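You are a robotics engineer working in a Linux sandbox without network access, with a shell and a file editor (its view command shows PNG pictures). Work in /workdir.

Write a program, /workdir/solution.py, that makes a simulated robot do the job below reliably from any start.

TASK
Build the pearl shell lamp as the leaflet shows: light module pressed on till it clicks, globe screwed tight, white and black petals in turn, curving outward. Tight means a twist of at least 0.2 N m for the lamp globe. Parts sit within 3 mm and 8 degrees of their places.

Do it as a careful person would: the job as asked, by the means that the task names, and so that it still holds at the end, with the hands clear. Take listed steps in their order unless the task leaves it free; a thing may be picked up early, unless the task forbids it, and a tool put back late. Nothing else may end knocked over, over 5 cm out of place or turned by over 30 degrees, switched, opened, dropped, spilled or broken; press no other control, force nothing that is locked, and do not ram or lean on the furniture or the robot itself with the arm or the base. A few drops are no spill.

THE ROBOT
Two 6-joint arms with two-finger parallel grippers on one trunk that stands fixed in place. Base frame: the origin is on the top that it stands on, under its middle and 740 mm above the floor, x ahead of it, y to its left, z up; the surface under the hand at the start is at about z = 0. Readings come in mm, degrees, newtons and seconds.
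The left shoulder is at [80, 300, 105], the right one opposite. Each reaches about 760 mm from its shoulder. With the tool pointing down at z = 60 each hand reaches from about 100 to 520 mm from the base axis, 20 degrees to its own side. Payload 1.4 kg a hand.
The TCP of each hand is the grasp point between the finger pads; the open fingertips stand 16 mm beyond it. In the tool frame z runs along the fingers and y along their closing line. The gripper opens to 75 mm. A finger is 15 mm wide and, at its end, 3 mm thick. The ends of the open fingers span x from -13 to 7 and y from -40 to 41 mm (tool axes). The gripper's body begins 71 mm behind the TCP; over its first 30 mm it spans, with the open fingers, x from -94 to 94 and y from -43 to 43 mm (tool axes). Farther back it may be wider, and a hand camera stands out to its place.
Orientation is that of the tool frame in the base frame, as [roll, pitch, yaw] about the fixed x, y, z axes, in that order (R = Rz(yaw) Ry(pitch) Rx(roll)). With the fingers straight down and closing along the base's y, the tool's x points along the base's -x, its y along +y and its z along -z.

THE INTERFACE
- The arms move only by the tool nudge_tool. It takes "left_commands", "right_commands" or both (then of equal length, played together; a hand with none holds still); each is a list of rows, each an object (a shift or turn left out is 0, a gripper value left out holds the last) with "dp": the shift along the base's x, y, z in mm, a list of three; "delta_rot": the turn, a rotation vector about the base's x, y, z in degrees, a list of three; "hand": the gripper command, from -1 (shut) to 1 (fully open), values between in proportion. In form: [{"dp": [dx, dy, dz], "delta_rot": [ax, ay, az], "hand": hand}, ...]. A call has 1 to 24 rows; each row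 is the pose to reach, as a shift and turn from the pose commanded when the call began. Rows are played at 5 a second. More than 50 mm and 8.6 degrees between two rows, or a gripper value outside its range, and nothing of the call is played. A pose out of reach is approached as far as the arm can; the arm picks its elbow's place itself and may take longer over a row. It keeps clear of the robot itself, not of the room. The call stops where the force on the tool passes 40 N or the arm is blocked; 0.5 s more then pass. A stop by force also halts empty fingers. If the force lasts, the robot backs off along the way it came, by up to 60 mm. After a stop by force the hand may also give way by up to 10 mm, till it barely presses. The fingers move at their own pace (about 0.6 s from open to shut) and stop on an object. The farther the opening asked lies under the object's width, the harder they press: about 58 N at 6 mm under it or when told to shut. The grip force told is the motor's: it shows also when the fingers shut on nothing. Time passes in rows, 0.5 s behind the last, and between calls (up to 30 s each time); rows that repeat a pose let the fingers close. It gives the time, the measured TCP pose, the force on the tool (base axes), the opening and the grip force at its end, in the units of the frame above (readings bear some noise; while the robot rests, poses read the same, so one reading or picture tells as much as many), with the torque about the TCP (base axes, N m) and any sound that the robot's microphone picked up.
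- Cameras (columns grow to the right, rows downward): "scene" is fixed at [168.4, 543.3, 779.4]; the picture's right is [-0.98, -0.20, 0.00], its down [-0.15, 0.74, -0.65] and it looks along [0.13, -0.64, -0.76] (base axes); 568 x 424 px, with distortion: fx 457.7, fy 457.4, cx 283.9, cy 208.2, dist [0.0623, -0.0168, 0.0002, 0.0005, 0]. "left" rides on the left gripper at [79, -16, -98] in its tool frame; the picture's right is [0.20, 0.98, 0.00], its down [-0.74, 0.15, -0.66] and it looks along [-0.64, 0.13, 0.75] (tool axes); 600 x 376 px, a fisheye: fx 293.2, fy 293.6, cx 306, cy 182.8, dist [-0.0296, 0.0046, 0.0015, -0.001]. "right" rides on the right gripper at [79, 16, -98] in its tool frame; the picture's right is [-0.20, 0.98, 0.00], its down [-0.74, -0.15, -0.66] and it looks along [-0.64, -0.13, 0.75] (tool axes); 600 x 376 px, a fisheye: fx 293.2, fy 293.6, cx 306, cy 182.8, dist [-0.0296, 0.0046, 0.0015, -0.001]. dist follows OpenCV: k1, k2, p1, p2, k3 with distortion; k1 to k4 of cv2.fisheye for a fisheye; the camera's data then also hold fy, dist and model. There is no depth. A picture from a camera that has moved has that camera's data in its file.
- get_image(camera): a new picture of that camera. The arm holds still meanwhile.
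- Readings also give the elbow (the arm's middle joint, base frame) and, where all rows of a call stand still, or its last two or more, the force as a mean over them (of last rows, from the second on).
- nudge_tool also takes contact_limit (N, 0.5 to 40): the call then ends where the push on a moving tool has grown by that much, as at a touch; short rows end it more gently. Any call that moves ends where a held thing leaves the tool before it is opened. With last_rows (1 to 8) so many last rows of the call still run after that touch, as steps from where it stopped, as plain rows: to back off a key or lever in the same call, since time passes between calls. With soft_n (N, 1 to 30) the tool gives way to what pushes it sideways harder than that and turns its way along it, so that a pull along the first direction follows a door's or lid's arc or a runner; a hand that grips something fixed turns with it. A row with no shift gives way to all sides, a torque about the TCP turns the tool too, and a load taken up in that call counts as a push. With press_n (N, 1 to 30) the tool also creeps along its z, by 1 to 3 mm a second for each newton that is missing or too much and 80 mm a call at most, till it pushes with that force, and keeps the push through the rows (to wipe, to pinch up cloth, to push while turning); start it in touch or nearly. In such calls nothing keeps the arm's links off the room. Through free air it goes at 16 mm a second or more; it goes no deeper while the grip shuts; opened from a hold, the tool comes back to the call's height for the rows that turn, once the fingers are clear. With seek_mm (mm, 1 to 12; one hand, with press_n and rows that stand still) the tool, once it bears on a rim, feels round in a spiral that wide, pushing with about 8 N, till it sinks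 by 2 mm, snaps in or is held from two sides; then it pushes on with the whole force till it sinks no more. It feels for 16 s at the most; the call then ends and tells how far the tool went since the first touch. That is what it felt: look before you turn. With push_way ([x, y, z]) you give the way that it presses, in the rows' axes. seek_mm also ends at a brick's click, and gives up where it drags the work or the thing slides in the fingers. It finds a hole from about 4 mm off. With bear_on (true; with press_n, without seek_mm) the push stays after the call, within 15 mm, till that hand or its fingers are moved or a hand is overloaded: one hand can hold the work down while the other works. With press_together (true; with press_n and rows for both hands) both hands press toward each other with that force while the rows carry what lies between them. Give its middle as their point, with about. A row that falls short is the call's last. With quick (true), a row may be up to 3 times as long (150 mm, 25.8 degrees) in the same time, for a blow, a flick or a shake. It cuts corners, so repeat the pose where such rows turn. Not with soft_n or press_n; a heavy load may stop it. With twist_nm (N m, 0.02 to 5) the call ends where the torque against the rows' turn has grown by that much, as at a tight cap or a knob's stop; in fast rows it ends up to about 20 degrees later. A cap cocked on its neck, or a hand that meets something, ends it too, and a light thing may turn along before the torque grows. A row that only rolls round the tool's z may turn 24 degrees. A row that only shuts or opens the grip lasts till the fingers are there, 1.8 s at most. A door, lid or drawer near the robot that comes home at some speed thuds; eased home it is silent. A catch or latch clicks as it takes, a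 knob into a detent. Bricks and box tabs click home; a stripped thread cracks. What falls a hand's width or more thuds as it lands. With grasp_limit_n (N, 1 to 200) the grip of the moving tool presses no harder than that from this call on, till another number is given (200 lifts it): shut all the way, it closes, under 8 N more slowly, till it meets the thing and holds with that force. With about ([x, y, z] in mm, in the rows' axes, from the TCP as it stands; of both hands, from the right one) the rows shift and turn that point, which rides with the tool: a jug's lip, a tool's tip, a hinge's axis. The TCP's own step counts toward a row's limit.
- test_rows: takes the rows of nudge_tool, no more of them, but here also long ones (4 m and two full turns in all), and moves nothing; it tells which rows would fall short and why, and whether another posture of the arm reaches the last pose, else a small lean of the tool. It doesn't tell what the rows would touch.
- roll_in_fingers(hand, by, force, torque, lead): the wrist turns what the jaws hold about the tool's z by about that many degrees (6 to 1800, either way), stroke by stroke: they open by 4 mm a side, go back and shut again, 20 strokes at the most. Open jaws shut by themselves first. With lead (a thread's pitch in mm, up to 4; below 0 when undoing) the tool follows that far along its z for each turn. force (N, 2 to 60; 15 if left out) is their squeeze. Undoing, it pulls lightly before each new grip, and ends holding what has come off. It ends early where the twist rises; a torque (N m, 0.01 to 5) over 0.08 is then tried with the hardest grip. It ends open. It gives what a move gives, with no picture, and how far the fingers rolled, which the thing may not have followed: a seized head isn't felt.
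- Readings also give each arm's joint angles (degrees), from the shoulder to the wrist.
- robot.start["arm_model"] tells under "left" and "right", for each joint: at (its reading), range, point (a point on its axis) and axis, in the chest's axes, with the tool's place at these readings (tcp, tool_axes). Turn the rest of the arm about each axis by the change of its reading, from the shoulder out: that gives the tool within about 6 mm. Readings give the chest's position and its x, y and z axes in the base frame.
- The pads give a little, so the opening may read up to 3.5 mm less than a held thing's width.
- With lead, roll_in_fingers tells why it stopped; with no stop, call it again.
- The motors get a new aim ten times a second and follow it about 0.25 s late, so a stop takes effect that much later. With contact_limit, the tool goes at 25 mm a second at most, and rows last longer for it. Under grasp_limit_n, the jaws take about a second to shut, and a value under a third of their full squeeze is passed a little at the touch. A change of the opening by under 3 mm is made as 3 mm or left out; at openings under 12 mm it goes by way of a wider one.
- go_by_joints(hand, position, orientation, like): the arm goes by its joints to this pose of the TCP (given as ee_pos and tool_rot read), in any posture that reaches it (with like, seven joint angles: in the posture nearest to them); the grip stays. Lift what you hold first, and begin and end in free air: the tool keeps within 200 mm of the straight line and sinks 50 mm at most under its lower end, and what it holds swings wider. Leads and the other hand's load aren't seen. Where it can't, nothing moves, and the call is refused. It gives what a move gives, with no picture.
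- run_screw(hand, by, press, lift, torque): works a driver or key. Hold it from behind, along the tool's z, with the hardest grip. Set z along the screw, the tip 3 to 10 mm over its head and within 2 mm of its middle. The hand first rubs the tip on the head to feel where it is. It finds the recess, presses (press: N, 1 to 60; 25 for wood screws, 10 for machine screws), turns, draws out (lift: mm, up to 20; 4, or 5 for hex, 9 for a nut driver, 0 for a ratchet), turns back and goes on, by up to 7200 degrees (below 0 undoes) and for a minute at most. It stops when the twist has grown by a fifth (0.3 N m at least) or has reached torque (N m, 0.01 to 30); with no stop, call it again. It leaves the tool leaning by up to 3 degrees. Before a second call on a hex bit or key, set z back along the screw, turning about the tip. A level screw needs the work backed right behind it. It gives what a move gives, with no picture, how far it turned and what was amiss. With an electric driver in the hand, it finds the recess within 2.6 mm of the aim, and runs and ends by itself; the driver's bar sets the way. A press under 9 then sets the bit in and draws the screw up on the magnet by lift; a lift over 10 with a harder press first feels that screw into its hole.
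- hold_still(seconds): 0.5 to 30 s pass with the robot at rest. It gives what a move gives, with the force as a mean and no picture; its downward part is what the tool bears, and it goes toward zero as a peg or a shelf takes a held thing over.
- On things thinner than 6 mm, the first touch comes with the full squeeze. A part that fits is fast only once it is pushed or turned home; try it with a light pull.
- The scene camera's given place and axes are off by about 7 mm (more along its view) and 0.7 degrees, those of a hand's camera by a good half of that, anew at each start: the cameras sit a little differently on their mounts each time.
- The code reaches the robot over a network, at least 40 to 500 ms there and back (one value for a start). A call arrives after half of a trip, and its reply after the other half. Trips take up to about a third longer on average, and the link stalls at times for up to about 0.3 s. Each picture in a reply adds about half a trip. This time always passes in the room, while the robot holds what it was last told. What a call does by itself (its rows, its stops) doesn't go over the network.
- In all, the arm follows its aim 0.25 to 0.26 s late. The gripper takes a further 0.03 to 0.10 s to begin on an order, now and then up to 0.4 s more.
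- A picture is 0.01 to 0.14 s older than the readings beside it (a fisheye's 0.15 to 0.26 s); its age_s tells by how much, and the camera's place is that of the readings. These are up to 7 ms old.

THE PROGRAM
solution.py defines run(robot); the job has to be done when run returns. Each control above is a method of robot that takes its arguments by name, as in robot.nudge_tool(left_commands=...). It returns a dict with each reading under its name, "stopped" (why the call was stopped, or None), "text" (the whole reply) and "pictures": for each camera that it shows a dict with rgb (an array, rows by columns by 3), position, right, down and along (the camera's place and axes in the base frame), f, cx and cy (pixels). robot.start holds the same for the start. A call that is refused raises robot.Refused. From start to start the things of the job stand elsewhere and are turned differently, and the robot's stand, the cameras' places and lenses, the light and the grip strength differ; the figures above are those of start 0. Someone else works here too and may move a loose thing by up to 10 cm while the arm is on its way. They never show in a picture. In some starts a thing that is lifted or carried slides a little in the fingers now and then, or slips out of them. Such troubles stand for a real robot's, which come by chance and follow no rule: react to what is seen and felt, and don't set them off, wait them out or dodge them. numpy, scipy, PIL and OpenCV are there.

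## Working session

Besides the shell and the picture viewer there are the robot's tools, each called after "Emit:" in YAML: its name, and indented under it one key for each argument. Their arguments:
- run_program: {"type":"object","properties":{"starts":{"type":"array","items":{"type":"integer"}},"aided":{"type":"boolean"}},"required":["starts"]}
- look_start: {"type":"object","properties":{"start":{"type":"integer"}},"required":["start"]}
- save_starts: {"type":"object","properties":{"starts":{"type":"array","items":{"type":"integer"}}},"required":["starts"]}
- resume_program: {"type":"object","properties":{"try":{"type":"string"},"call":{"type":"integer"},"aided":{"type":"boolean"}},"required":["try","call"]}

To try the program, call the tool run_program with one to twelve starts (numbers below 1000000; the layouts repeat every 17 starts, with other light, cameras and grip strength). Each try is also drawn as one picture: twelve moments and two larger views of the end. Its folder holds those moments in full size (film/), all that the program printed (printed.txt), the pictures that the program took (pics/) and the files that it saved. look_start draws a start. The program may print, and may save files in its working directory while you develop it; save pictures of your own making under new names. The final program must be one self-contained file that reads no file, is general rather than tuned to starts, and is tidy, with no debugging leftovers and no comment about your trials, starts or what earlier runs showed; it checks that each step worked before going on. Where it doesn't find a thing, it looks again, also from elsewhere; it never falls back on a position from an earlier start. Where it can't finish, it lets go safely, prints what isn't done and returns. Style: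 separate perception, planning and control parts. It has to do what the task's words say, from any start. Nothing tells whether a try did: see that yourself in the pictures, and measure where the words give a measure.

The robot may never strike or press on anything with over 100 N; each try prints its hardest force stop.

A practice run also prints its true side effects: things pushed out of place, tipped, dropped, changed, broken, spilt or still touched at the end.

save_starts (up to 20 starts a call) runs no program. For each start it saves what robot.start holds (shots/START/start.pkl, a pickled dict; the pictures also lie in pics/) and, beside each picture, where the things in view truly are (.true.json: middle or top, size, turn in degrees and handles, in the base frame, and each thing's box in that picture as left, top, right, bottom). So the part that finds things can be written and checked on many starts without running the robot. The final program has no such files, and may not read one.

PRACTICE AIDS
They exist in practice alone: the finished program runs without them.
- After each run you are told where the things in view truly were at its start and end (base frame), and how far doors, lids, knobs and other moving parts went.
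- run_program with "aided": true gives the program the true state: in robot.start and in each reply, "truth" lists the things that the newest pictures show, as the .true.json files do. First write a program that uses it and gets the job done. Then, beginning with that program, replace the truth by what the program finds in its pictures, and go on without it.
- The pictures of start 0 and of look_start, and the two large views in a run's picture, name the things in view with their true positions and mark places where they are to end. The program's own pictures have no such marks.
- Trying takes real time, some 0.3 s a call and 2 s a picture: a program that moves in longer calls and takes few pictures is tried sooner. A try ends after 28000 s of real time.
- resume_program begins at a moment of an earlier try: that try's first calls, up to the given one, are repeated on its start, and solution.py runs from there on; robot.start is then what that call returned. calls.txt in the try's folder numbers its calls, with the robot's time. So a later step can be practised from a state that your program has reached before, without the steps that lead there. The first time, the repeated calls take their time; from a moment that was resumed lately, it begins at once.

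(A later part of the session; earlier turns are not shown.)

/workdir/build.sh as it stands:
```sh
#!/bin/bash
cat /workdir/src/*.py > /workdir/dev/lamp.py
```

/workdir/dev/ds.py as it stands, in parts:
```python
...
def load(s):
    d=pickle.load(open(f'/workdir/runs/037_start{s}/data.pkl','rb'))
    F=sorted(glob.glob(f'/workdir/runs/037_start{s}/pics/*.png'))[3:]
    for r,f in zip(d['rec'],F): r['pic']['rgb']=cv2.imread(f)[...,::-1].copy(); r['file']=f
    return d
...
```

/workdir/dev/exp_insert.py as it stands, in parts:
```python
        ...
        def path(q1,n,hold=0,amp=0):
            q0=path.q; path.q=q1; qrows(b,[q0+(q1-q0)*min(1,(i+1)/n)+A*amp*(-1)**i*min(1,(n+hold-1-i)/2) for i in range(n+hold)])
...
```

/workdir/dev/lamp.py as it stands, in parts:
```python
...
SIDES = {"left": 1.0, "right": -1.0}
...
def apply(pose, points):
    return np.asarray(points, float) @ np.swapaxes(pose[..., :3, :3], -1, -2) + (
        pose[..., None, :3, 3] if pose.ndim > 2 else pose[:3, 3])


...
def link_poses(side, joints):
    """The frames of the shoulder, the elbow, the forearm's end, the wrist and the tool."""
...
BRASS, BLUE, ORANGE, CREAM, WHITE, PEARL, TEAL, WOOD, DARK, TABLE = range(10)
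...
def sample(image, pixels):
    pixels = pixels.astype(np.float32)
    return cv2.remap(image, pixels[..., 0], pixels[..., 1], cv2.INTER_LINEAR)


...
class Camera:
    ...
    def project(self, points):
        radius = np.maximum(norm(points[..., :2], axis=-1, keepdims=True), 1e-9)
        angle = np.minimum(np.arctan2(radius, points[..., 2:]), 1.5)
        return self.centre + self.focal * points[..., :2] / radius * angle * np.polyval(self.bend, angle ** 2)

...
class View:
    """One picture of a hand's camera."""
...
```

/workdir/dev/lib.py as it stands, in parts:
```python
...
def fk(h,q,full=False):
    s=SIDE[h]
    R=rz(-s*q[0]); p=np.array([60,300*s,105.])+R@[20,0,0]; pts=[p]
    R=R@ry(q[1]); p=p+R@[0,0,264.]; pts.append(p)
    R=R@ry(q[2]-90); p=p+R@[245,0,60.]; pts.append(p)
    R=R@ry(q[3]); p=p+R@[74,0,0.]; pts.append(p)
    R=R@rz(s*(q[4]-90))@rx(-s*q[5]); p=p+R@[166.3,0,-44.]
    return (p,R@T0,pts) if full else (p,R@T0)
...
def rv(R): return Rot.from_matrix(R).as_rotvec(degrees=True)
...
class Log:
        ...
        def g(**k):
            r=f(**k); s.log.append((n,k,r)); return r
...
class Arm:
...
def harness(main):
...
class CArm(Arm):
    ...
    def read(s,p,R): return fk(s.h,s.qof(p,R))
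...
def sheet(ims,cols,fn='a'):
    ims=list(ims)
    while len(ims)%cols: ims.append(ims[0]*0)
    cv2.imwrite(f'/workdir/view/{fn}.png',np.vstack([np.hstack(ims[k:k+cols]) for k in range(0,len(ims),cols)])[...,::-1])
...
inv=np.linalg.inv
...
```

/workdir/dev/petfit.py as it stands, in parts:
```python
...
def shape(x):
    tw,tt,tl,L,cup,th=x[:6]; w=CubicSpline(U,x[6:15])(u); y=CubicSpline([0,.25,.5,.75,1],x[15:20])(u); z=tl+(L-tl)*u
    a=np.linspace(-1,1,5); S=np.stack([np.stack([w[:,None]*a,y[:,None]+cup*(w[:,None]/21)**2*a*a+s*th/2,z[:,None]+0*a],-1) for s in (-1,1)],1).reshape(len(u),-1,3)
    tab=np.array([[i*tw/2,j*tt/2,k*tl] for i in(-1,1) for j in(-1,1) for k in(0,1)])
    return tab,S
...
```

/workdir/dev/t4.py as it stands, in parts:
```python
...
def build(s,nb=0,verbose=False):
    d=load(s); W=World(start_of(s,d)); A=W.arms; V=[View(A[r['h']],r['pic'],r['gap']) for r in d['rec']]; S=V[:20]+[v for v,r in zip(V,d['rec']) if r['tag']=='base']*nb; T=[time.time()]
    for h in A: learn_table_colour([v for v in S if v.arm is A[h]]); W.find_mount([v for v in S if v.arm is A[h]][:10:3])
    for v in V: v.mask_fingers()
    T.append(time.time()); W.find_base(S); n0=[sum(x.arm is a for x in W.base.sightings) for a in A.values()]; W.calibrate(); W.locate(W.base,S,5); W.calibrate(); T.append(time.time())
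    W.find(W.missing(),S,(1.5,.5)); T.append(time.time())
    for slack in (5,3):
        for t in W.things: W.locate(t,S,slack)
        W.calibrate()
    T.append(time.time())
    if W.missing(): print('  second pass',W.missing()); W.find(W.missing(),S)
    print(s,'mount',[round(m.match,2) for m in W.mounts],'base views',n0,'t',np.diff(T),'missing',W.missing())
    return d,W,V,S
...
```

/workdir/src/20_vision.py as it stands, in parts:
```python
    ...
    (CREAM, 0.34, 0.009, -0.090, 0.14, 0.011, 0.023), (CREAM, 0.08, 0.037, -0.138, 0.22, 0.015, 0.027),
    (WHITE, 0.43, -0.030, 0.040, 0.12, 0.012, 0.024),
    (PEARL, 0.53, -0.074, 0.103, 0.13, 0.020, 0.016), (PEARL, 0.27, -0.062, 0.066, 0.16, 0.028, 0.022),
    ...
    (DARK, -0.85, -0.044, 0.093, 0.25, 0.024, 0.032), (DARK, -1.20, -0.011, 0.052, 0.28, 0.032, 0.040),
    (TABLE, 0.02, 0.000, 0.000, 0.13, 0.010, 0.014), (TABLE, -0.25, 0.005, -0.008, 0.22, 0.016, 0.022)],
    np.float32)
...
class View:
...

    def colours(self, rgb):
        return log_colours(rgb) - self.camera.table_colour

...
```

View /workdir/view/a.png

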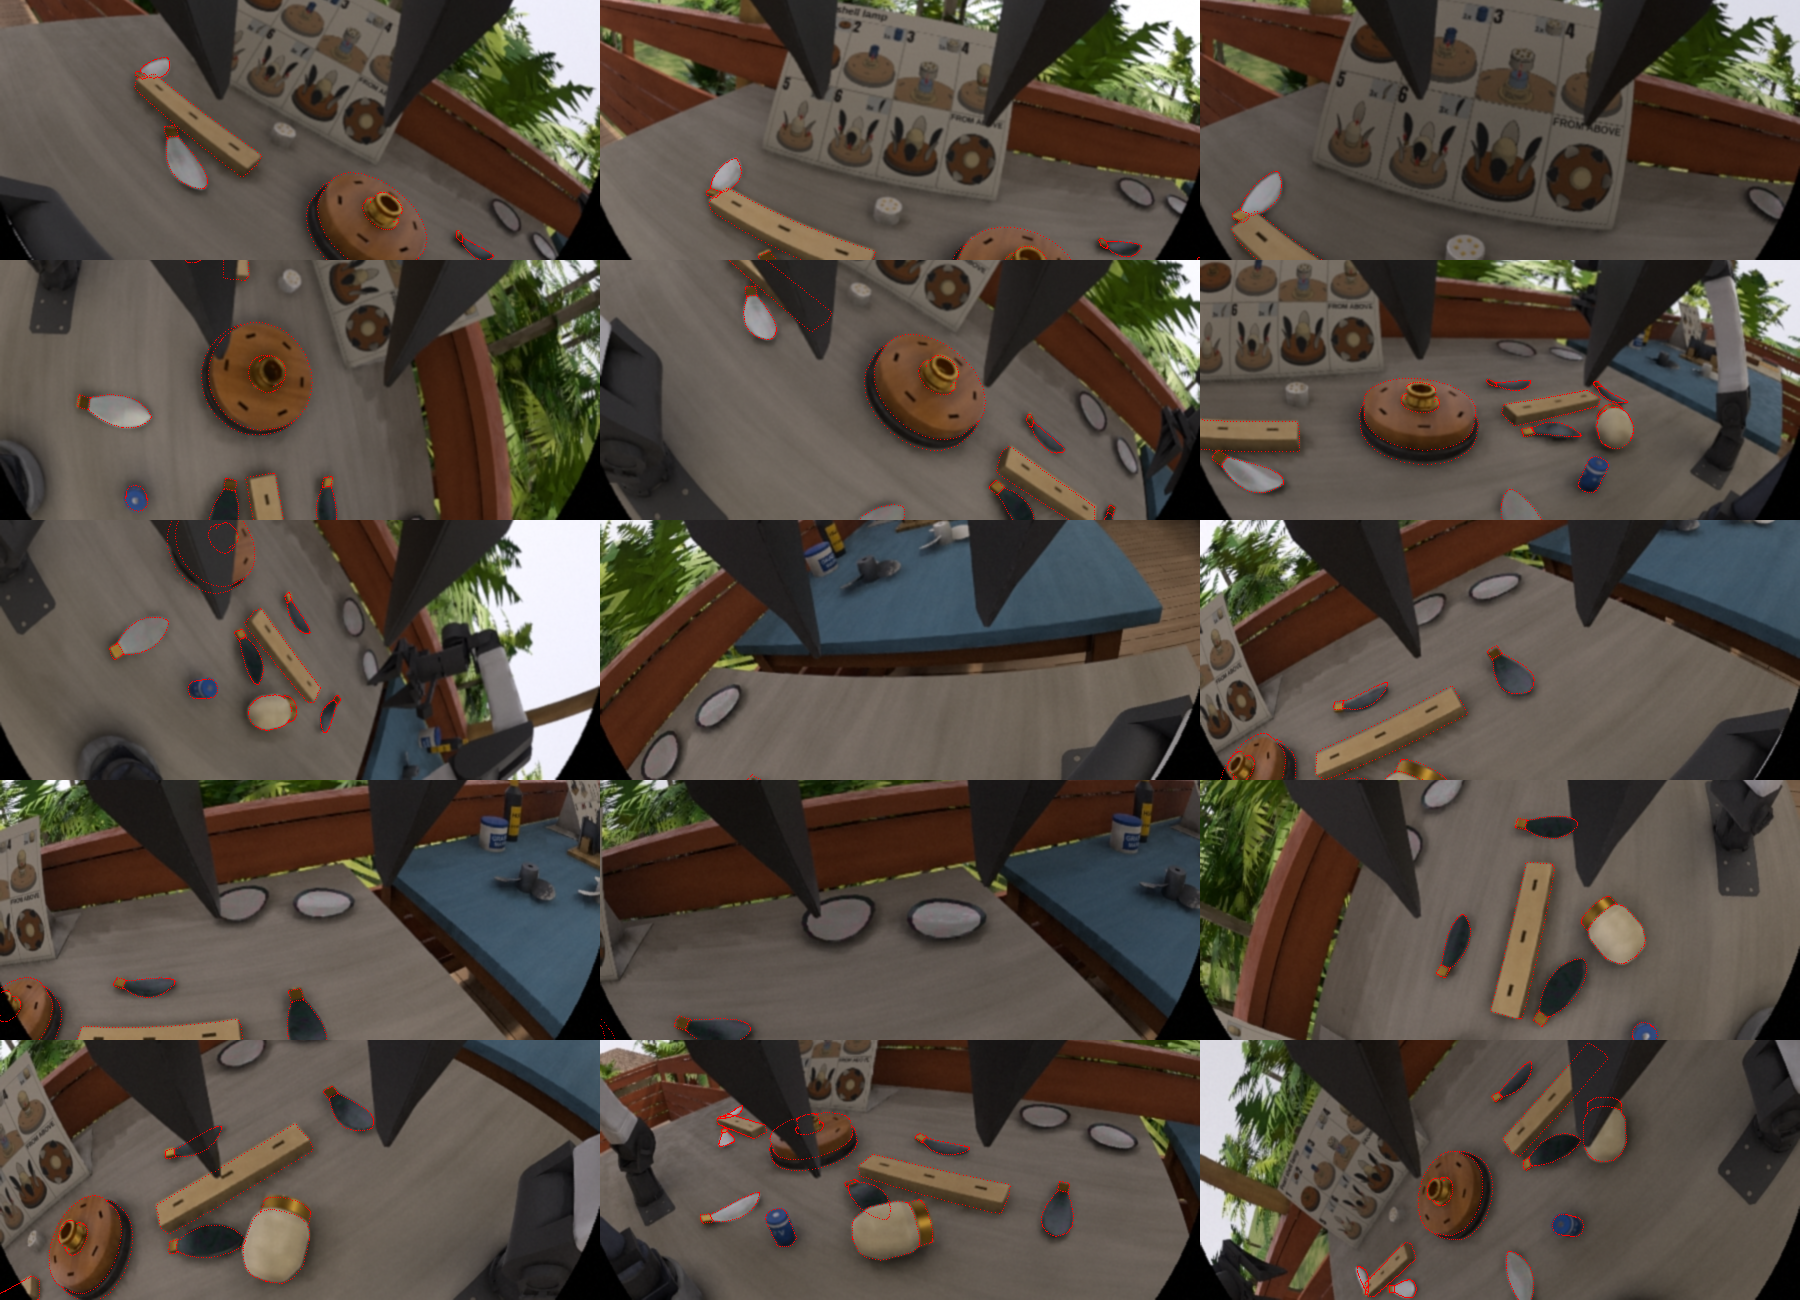

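```bash
cd /workdir; python - <<'E'
s=open('src/20_vision.py').read()
s=s.replace('''    def colours(self, rgb):
''','''    def even_light(self):
        """Takes out shade and bright patches, going by the table around each place."""
        colours = self.colours(self.rgb[2::4, 2::4])
        table = (norm(colours[..., 1:], axis=2) < 0.035) & (abs(colours[..., 0] + 0.15) < 0.45)
        table = (table & (self.free[2::4, 2::4] > 0)).astype(np.float32)
        shade = cv2.GaussianBlur(table * colours[..., 0], (0, 0), 7) / (cv2.GaussianBlur(table, (0, 0), 7) + 0.05)
        gain = np.exp(-cv2.resize(shade, self.rgb.shape[1::-1]))[..., None]
        self.rgb = np.clip((self.rgb + np.float32(8)) * gain - 7.5, 0, 255).astype(np.uint8)

    def colours(self, rgb):
''')
s=s.replace("(WHITE, 0.43, -0.030, 0.040, 0.12, 0.012, 0.024),","(WHITE, 0.43, -0.030, 0.040, 0.12, 0.012, 0.024), (WHITE, 0.40, -0.012, -0.010, 0.11, 0.014, 0.035),")
s=s.replace("(TABLE, 0.02, 0.000, 0.000, 0.13, 0.010, 0.014)","(TABLE, 0.00, 0.000, 0.000, 0.10, 0.010, 0.014)")
open('src/20_vision.py','w').write(s)
E
./build.sh; cd dev; sed -i 's/for v in V: v.mask_fingers()/for v in V: v.mask_fingers(); v.even_light()/' t4.py; sed -i "s/print(s,'mount',\[round(m.match,2) for m in W.mounts\],/print(s,/; s/^        for a in W.arms.values(): print.*$//" t4.py; export OMP_NUM_THREADS=1 OPENBLAS_NUM_THREADS=1; (python t4.py 102 103 104 105 106 107 > /tmp/a.txt 2>&1 & python t4.py 108 109 110 111 112 113 > /tmp/b.txt 2>&1; wait); cat /tmp/a.txt /tmp/b.txt | sed 's/np.float64//g; s/racks.*//; s/gauge .*\]//'
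```

```text
102 base views [2, 6] t [1.  1.  8.4 2.7] missing []
     ba:0.7(5.8/9) gl:1.1(3.3/6) ba:2.0(10.0/11) mo:1.6(4.8/5) wh:1.7/1(5.3/6) wh:2.4/0(5.3/8) wh:2.2/0(2.6/3) bl:1.8/3(4.7/7) bl:1.9/-1(5.0/6) bl:7.5/0(3.7/6)  
103 base views [6, 4] t [0.9 1.2 9.8 2.7] missing []
     ba:1.0(7.9/12) gl:0.8(3.2/5) ba:1.8(5.9/6) mo:0.8(8.3/9) wh:2.5/0(6.0/8) wh:1.0/1(6.1/7) wh:1.7/1(4.2/6) bl:1.2/1(6.0/8) bl:1.4/1(4.0/5) bl:0.9/2(4.4/6)  
104 base views [1, 3] t [1.1 0.9 8.9 2.9] missing []
     ba:1.1(3.5/6) gl:0.3(7.4/10) ba:2.0(5.3/6) mo:1.3(7.4/8) wh:0.9/-0(5.8/8) wh:1.2/-0(5.2/9) wh:1.4/-0(3.7/5) bl:1.2/1(4.6/6) bl:1.6/2(6.1/10) bl:2.6/-0(3.2/5)  
105 base views [4, 4] t [ 1.   1.1 11.6  3.1] missing []
     ba:0.4(7.4/12) gl:0.2(5.0/7) ba:1.9(5.2/6) mo:1.9(11.8/13) wh:1.9/1(5.0/6) wh:1.0/0(7.9/11) wh:1.4/0(4.8/7) bl:1.6/1(5.4/6) bl:2.2/1(6.9/10) bl:1.7/1(3.1/4)  
106 base views [3, 3] t [ 1.   1.  11.   3.5] missing []
     ba:1.7(4.0/7) gl:0.2(9.9/12) ba:1.0(5.1/6) mo:2.8(7.0/7) wh:0.8/-0(6.9/10) wh:1.7/1(8.6/11) wh:2.0/0(5.8/7) bl:5.7/3(5.2/7) bl:2.3/2(3.6/6) bl:4.1/-2(2.6/7)  
107 base views [6, 3] t [ 1.   1.2 12.6  2.8] missing []
     ba:0.7(8.3/12) gl:1.1(3.6/5) ba:1.7(6.0/6) mo:0.7(4.9/5) wh:1.1/1(7.0/8) wh:3.1/1(4.7/7) wh:1.3/1(2.7/5) bl:0.9/1(5.1/7) bl:2.0/1(4.2/5) bl:0.5/2(6.2/8)  
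108 base views [5, 2] t [1.  1.1 7.4 2.6] missing []
     ba:0.5(8.0/12) gl:0.6(5.1/6) ba:1.2(6.9/7) mo:0.8(2.9/3) wh:1.7/1(5.4/7) wh:1.6/1(4.1/5) wh:1.8/1(3.2/5) bl:1.5/1(3.3/4) bl:1.3/0(3.7/6) bl:7.6/2(3.1/7)  
109 base views [3, 2] t [0.9 0.7 8.9 2.9] missing []
     ba:0.4(3.3/5) gl:0.5(10.7/13) ba:1.3(12.2/14) mo:0.6(6.0/7) wh:1.6/1(7.0/8) wh:1.9/1(8.0/10) wh:0.6/1(7.9/12) bl:1.2/1(5.4/7) bl:1.6/2(4.1/6) bl:0.4/-0(6.3/8)  
110 base views [5, 0] t [ 0.9  0.9 12.2  2.9] missing []
     ba:1.3(4.6/7) gl:0.6(4.6/6) ba:1.0(3.5/5) mo:0.2(3.0/3) wh:1.5/3(3.4/5) wh:9.8/-4(3.3/5) wh:2.5/1(3.3/5) bl:1.3/1(6.5/8) bl:1.1/1(9.9/13) bl:1.5/1(9.7/13)  
111 base views [4, 2] t [ 1.1  1.  12.8  2.8] missing []
     ba:0.9(5.1/8) gl:1.0(4.6/6) ba:1.0(5.7/6) mo:2.2(5.4/6) wh:1.4/1(3.9/6) wh:2.3/1(3.2/4) wh:1.7/-0(3.4/6) bl:1.1/1(9.7/13) bl:1.8/0(5.5/7) bl:1.0/-0(5.9/8)  
112 base views [0, 5] t [1.  1.  7.1 2.5] missing []
     ba:1.8(5.1/8) gl:3.3(3.6/5) ba:1.2(6.7/7) mo:1.8(5.9/6) wh:1.3/1(10.7/13) wh:1.4/2(4.2/6) wh:1.5/2(3.1/4) bl:1.6/1(4.3/5) bl:1.7/2(4.6/6) bl:4.4/0(4.1/5)  
113 base views [4, 2] t [ 0.9  0.8 11.3  2.9] missing []
     ba:0.5(3.7/6) gl:0.4(11.2/14) ba:1.9(6.0/6) mo:1.9(6.8/8) wh:1.3/0(7.1/8) wh:1.3/2(4.4/8) wh:1.5/1(1.7/6) bl:1.9/1(7.1/9) bl:1.4/1(5.4/6) bl:1.6/1(5.5/8)  
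```

```bash
cd /workdir/dev; cat > t6.py <<'E'
from ds import *
np.set_printoptions(precision=0,suppress=True,linewidth=200)
d=load(104)
for r in d['rec'][32:38]: print(r['h'],r['tag'],r['cmd'],r['q'],link_poses(SIDES[r['h']],r['q'])[-1][:3,3],r['file'][-14:])
ims=[]; g=np.stack(np.meshgrid(np.linspace(420,-420,840),np.linspace(200,-120,320)),-1); P=np.dstack([g[...,1],g[...,0],0*g[...,0]])
for s in (102,111):
  d=load(s); W=pickle.load(open(f'/tmp/anch{s}.pkl','rb'))
  for k in (6,16):
    r=d['rec'][k]; v=View(W.arms[r['h']],r['pic'],75); im=sample(r['pic']['rgb'],v.camera.project(apply(inv(v.pose),P.reshape(-1,3))).reshape(320,840,2)); im=(255*(im/255)**.6).astype(np.uint8)
    im[::50,::4]=(255,255,0); im[::4,20::50]=(255,255,0); ims.append(im)
lib.sheet(ims,2)
E
rm -f ../view/a.png; python t6.py; grep -n -i "stop\|force" ../runs/037_start104/printed.txt | head; sed -n 118,135p ../runs/037_start104/calls.txt | cut -c1-200
```

```text
left white shell petal [  3.   8. 101.  61.  92.  98.] [  3.   8. 101.  62.  91.  97.] [410. 242. 108.] s/142_left.png
right base [  75.  -29.  123.   71.   90. -102.] [  76.  -29.  122.   71.   90. -101.] [ 155. -104.  151.] /148_right.png
right base [ 14. -44. 145.  65.  35. -96.] [ 14. -44. 145.  65.  36. -96.] [ 171. -160.  106.] /152_right.png
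right base [ 33. -35. 124.  68.  68.  17.] [ 22. -40. 136.  65.  49. -48.] [ 158. -168.  120.] /155_right.png
right base [139. -14. 140.  76. 150.  48.] [144. -24. 140.  63. 117. -19.] [  14. -158.   77.] /161_right.png
right base [ 86. -17. 119.  67. 122.  61.] [ 94. -44. 140.  44.  96.  -2.] [ 64. -92. 119.] /167_right.png
1:stopped: stopped in row 7 (right hand): the force on the tool passed its limit at 40 N (the readings are from after the stop); the commanded pose is now the measured one
118 211.8 s nudge_tool
119 212.3 s get_image
120 215.9 s nudge_tool
121 217.3 s nudge_tool
122 217.8 s get_image
123 220.4 s nudge_tool
124 221.7 s nudge_tool
125 222.2 s get_image
126 224.4 s nudge_tool
127 228.4 s nudge_tool
128 231.4 s nudge_tool
129 232.8 s nudge_tool
130 233.2 s get_image
131 237.0 s nudge_tool
132 239.6 s nudge_tool
133 242.6 s nudge_tool
134 243.9 s nudge_tool
135 244.4 s get_image
```

View /workdir/view/a.png

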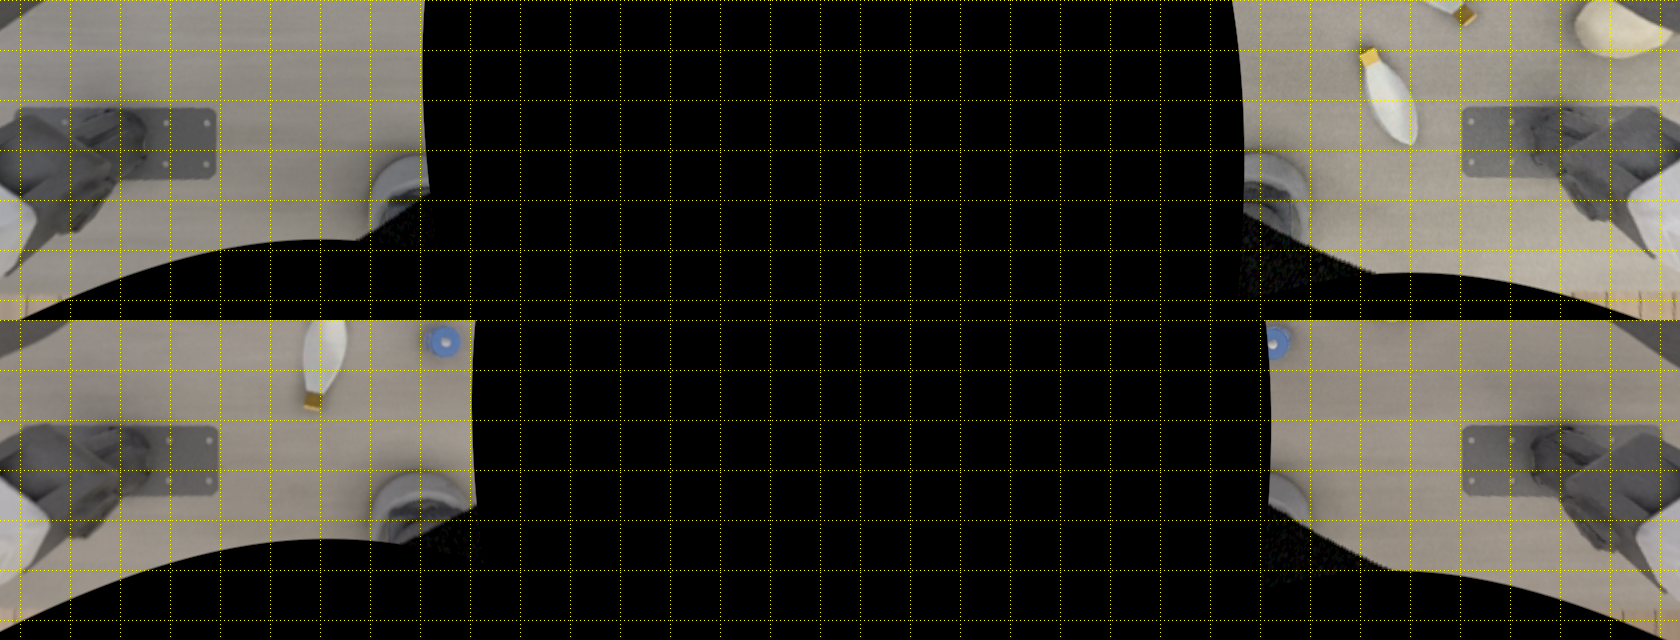

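View /workdir/runs/037_start104/film.png

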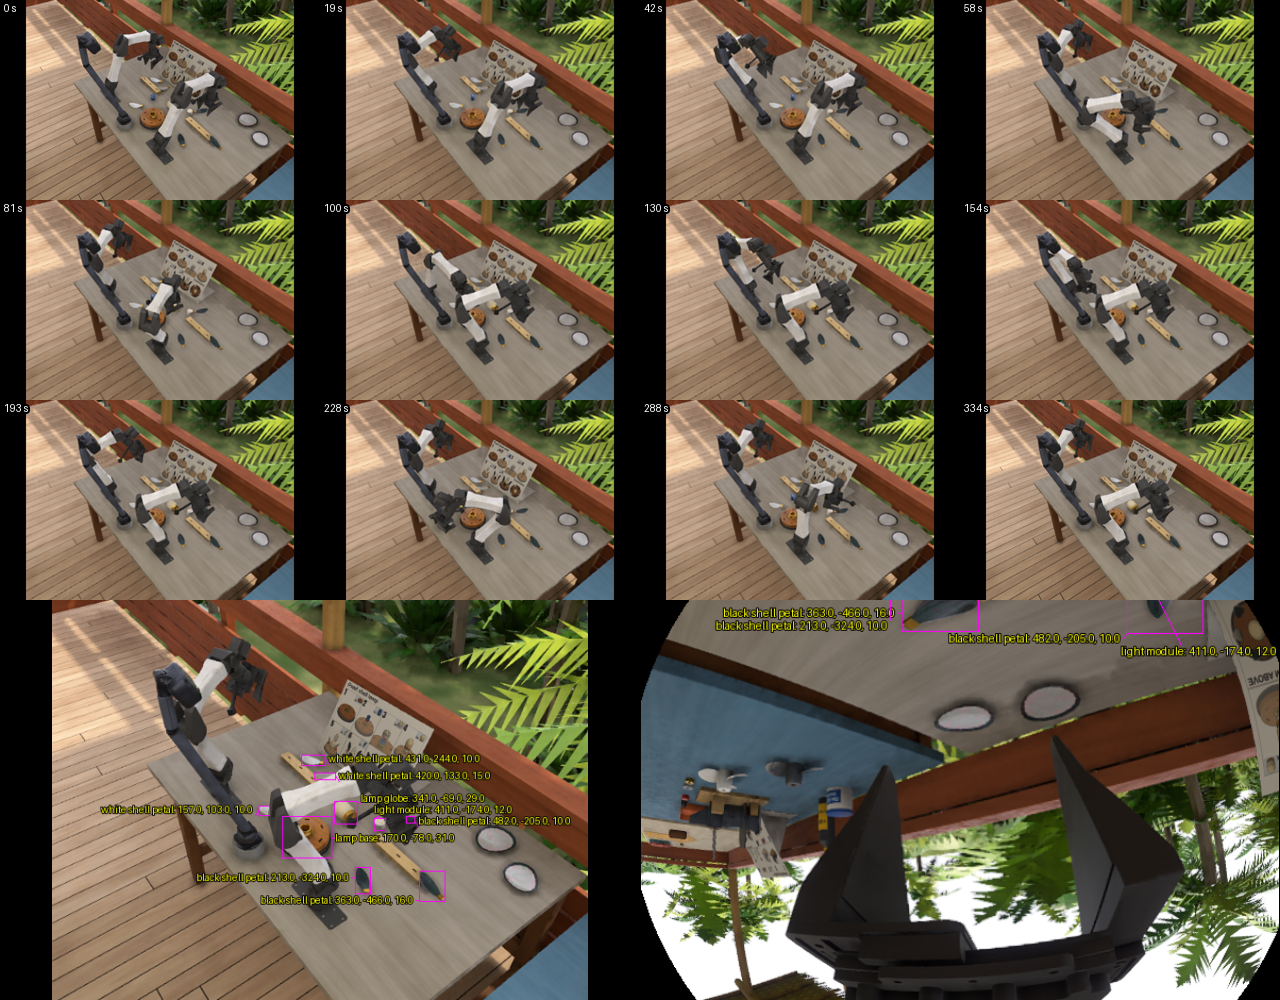

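```bash
cd /workdir; cat > solution.py <<'E'
import sys; sys.path.insert(0,'/workdir/dev')
from lib import *
def main(robot):
    a=Arm(robot,'right') if 'right_ee_pos' in robot.start else None
    print(a.q); q0=a.q; q1=np.array([33,-35,124,68,68,17.])
    P=[fk('right',q0+(q1-q0)*i/18) for i in range(1,19)]
    rows=[{'dp':[float(x) for x in p-a.p],'delta_rot':[float(x) for x in rv(R@a.R.T)]} for p,R in P]
    r=robot.test_rows(right_commands=rows); print({k:v for k,v in r.items() if k!='truth'})
    r=robot.nudge_tool(right_commands=rows); print({k:v for k,v in r.items() if k not in('truth','pictures')})
run=harness(main)
E
sed -n 148,156p runs/037_start104/calls.txt
```

```text
148 272.5 s nudge_tool
149 275.2 s nudge_tool
150 276.6 s nudge_tool
151 277.2 s get_image
152 280.2 s nudge_tool
153 282.2 s nudge_tool
154 286.2 s nudge_tool
155 287.6 s nudge_tool
156 288.0 s get_image
```

Emit:
resume_program:
  try: "037_start104"
  call: 151
  aided: true

```text
start 104: the program ran to its end; ended at 283 s after 2 calls; force stops 1, the hardest at 40 N; side effects: none; picture: runs/038_start104/film.png
truly, at the start (base frame, mm): lamp base middle [170.0, -78.0, 31.0], turned 109.0 degrees; lamp battery middle [288.0, 86.0, 20.0], turned -152.0 degrees; white shell petal middle [157.0, 103.0, 10.0], turned -142.0 degrees; white shell petal middle [420.0, 133.0, 15.0], turned -103.0 degrees; white shell petal middle [431.0, 244.0, 10.0], turned -157.0 degrees; black shell petal middle [363.0, -466.0, 16.0], turned 180.0 degrees; black shell petal middle [213.0, -324.0, 10.0], turned 155.0 degrees; black shell petal middle [482.0, -205.0, 10.0], turned 71.0 degrees; light module middle [411.0, -174.0, 12.0], turned 37.0 degrees; lamp globe middle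 [341.0, -69.0, 29.0], turned 88.0 degrees; leaflet middle [597.0, 82.0, 133.0], turned -86.0 degrees; polished half shell middle [670.0, -450.0, 6.0], turned -90.0 degrees; polished half shell middle [610.0, -600.0, 6.0], turned -20.0 degrees
truly, at the end (base frame, mm): lamp base middle [170.0, -78.0, 31.0], turned 109.0 degrees; lamp battery middle [288.0, 86.0, 20.0], turned -152.0 degrees; white shell petal middle [157.0, 103.0, 10.0], turned -142.0 degrees; white shell petal middle [420.0, 133.0, 15.0], turned -103.0 degrees; white shell petal middle [431.0, 244.0, 10.0], turned -157.0 degrees; black shell petal middle [363.0, -466.0, 16.0], turned 180.0 degrees; black shell petal middle [213.0, -324.0, 10.0], turned 155.0 degrees; black shell petal middle [482.0, -205.0, 10.0], turned 71.0 degrees; light module middle [411.0, -174.0, 12.0], turned 37.0 degrees; lamp globe middle [341.0, -69.0, 29.0], turned 88.0 degrees
```

```bash
cd /workdir; cat runs/038_start104/out.txt | cut -c1-2500; cd dev; python -c "
from lamp import *
np.set_printoptions(precision=0,suppress=True)
for q in ([22,-40,136,65,49,-48],[14,-44,145,65,35,-96]):
  L=link_poses(-1,q); print([l[:3,3] for l in L],apply(L[-1],[[79,16,-98],[-94,0,-80],[0,60,-65],[0,-60,-65]]))"
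```

```text
[-21.1 -25.5 128.2  73.9  91.4  55.1]
{'stopped': None, 'text': 'every row is in reach', 'every row is in reach': '', 'pictures': {}}
{'stopped': None, 'text': "time_s: 282.4\nleft_ee_pos: [276.6, 402.2, 261.6]\nleft_tool_rot: [179.6, 38.6, -154.7]\nleft_ft_force: [0.4, 0.2, -0.3]\nleft_moment: [0.0, 0.03, 0.0]\nleft_finger_gap: 75.0\nleft_finger_force: 0.1\nleft_joint angles: [-24.8, -24.8, 0.0, 97.0, 69.2, 90.7, 0.4]\nleft_elbow: [-22.0, 262.0, 345.0]\nright_ee_pos: [154.3, -149.8, 161.5]\nright_tool_rot: [153.4, 14.1, -164.3]\nright_ft_force: [-0.1, 0.4, -2.5]\nright_moment: [-0.11, 0.04, -0.09]\nright_finger_gap: 75.0\nright_finger_force: 0.0\nright_joint angles: [33.6, -33.9, 0.0, 123.6, 68.6, 68.9, 18.7]\nright_elbow: [-46.0, -369.9, 324.0]\nright joints allow a turn about the tool's z of: [110.0, -160.0]\nchest position: [-0.0, -0.0, 105.0]\nchest axes: [[1.0, 0.0, 0.0], [0.0, 1.0, 0.0], [0.0, 0.0, 1.0]]\nstops so far: 1, the hardest at 40 N", 'time_s': 282.4, 'left_ee_pos': [276.6, 402.2, 261.6], 'left_tool_rot': [179.6, 38.6, -154.7], 'left_ft_force': [0.4, 0.2, -0.3], 'left_moment': [0.0, 0.03, 0.0], 'left_finger_gap': 75.0, 'left_finger_force': 0.1, 'left_joint angles': [-24.8, -24.8, 0.0, 97.0, 69.2, 90.7, 0.4], 'left_elbow': [-22.0, 262.0, 345.0], 'right_ee_pos': [154.3, -149.8, 161.5], 'right_tool_rot': [153.4, 14.1, -164.3], 'right_ft_force': [-0.1, 0.4, -2.5], 'right_moment': [-0.11, 0.04, -0.09], 'right_finger_gap': 75.0, 'right_finger_force': 0.0, 'right_joint angles': [33.6, -33.9, 0.0, 123.6, 68.6, 68.9, 18.7], 'right_elbow': [-46.0, -369.9, 324.0], "right joints allow a turn about the tool's z of": [110.0, -160.0], 'chest position': [-0.0, -0.0, 105.0], 'chest axes': [[1.0, 0.0, 0.0], [0.0, 1.0, 0.0], [0.0, 0.0, 1.0]], 'stops so far': '1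, the hardest at 40 N'}
[array([  79., -293.,  105.]), array([ -79., -356.,  307.]), array([ 153., -262.,  341.]), array([ 175., -253.,  271.]), array([ 162., -168.,  123.])] [[ 130. -289.  142.]
 [ 185. -158.  244.]
 [ 105. -204.  180.]
 [ 222. -222.  159.]]
[array([  79., -295.,  105.]), array([ -99., -340.,  295.]), array([ 146., -279.,  307.]), array([ 163., -274.,  235.]), array([ 172., -158.,  109.])] [[ 197. -281.   98.]
 [ 136. -179.  225.]
 [ 122. -229.  126.]
 [ 230. -194.  165.]]
```

```bash
cd /workdir; grep get_image runs/037_start104/calls.txt | sed -n 34,38p; sed -n 136,148p runs/037_start104/calls.txt | tr '\n' ';'
```

```text
119 212.3 s get_image
122 217.8 s get_image
125 222.2 s get_image
130 233.2 s get_image
135 244.4 s get_image
136 248.0 s nudge_tool;137 249.4 s nudge_tool;138 249.9 s get_image;139 253.3 s nudge_tool;140 254.7 s nudge_tool;141 255.1 s get_image;142 258.0 s nudge_tool;143 261.0 s nudge_tool;144 263.5 s nudge_tool;145 264.9 s nudge_tool;146 265.3 s get_image;147 269.1 s nudge_tool;148 272.5 s nudge_tool;
```

Emit:
resume_program:
  try: "037_start104"
  call: 121
  aided: true

```text
start 104: the program ran to its end; ended at 221 s after 2 calls; force stops 0; side effects: none; picture: runs/039_start104/film.png
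truly, at the start (base frame, mm): lamp base middle [170.0, -78.0, 31.0], turned 109.0 degrees; lamp battery middle [288.0, 86.0, 20.0], turned -152.0 degrees; white shell petal middle [157.0, 103.0, 10.0], turned -142.0 degrees; white shell petal middle [420.0, 133.0, 15.0], turned -103.0 degrees; white shell petal middle [431.0, 244.0, 10.0], turned -157.0 degrees; black shell petal middle [363.0, -466.0, 16.0], turned 180.0 degrees; black shell petal middle [213.0, -324.0, 10.0], turned 155.0 degrees; black shell petal middle [482.0, -205.0, 10.0], turned 71.0 degrees; light module middle [411.0, -174.0, 12.0], turned 37.0 degrees; lamp globe middle [341.0, -69.0, 29.0], turned 88.0 degrees; leaflet middle [597.0, 82.0, 133.0], turned -86.0 degrees; polished half shell middle [670.0, -450.0, 6.0], turned -90.0 degrees; polished half shell middle [610.0, -600.0, 6.0], turned -20.0 degrees
truly, at the end (base frame, mm): lamp base middle [170.0, -78.0, 31.0], turned 109.0 degrees; lamp battery middle [288.0, 86.0, 20.0], turned -152.0 degrees; white shell petal middle [157.0, 103.0, 10.0], turned -142.0 degrees; white shell petal middle [420.0, 133.0, 15.0], turned -103.0 degrees; white shell petal middle [431.0, 244.0, 10.0], turned -157.0 degrees; black shell petal middle [363.0, -466.0, 16.0], turned 180.0 degrees; black shell petal middle [213.0, -324.0, 10.0], turned 155.0 degrees; black shell petal middle [482.0, -205.0, 10.0], turned 71.0 degrees; light module middle [411.0, -174.0, 12.0], turned 37.0 degrees; lamp globe middle [341.0, -69.0, 29.0], turned 88.0 degrees
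```

```bash
cd /workdir; cat runs/039_start104/out.txt | cut -c1-1500
```

```text
[ 13.9 -43.8 145.2  65.4  35.6 -96.3]
{'stopped': None, 'text': "right hand would fall short: row 9, 10, 11, 12, 13, 14, 15, 16, 17, 18 (row 9: the arm would meet the robot's body; short by 5.0 mm and 7.0 degrees; another posture of the arm reaches the last pose)", 'right hand would fall short': "row 9, 10, 11, 12, 13, 14, 15, 16, 17, 18 (row 9: the arm would meet the robot's body; short by 5.0 mm and 7.0 degrees; another posture of the arm reaches the last pose)", 'pictures': {}}
{'stopped': None, 'text': "time_s: 220.6\nleft_ee_pos: [276.8, 402.5, 261.5]\nleft_tool_rot: [179.6, 38.6, -154.6]\nleft_ft_force: [1.2, 0.0, -0.4]\nleft_moment: [0.04, -0.03, 0.06]\nleft_finger_gap: 75.0\nleft_finger_force: 0.1\nleft_joint angles: [-24.8, -24.8, 0.0, 97.0, 69.1, 90.8, 0.4]\nleft_elbow: [-22.1, 261.9, 344.9]\nright_ee_pos: [159.4, -167.6, 121.0]\nright_tool_rot: [164.8, 42.5, -109.8]\nright_ft_force: [-2.1, 0.7, -3.3]\nright_moment: [0.06, -0.06, 0.02]\nright_finger_gap: 75.0\nright_finger_force: 0.0\nright_joint angles: [21.9, -40.2, 0.0, 136.6, 65.1, 48.6, -47.1]\nright_elbow: [-80.0, -355.9, 307.0]\nright hand out of reach, approached as far as the arm can: row 9 (row 9: the arm would meet the robot's body; short by 4.0 mm and 6.0 degrees)\nright joints allow a turn about the tool's z of: [0.0, -70.0]\nchest position: [-0.0, -0.0, 105.0]\nchest axes: [[1.0, 0.0, 0.0], [0.0, 1.0, 0.0], [0.0, 0.0, 1.0]]", 'time_s': 220.6, 'left_ee_pos': [276.8, 402.5, 261.5], 'left_tool_rot': [179.6, 38.6, -154.6], 'left_ft_force': [1.2, 0.0, -0.4], 'left_moment': [0.04, -0.03, 0.06], 'left_finger_gap': 75.0, 'left_finger_force': 0.1, 'left_joint angles': [-24.8, -24.8, 0.0, 97.0, 69.1, 90.8, 0.4], 'left_elbow':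 [-22.1, 261.9, 344.9], 'right_ee_pos': [159.4, -167.6, 121.0], 'right_tool_rot': [164.8, 42.5, -109.8], 'right_ft_force': [-2.1, 0.7, -3.3], 'right_moment': [0.06, -0.06, 0.02], 'right_finger_gap': 75.0, 'right_finger_force': 0.0, 'right_joint angles': [21.9, -40.2, 
```

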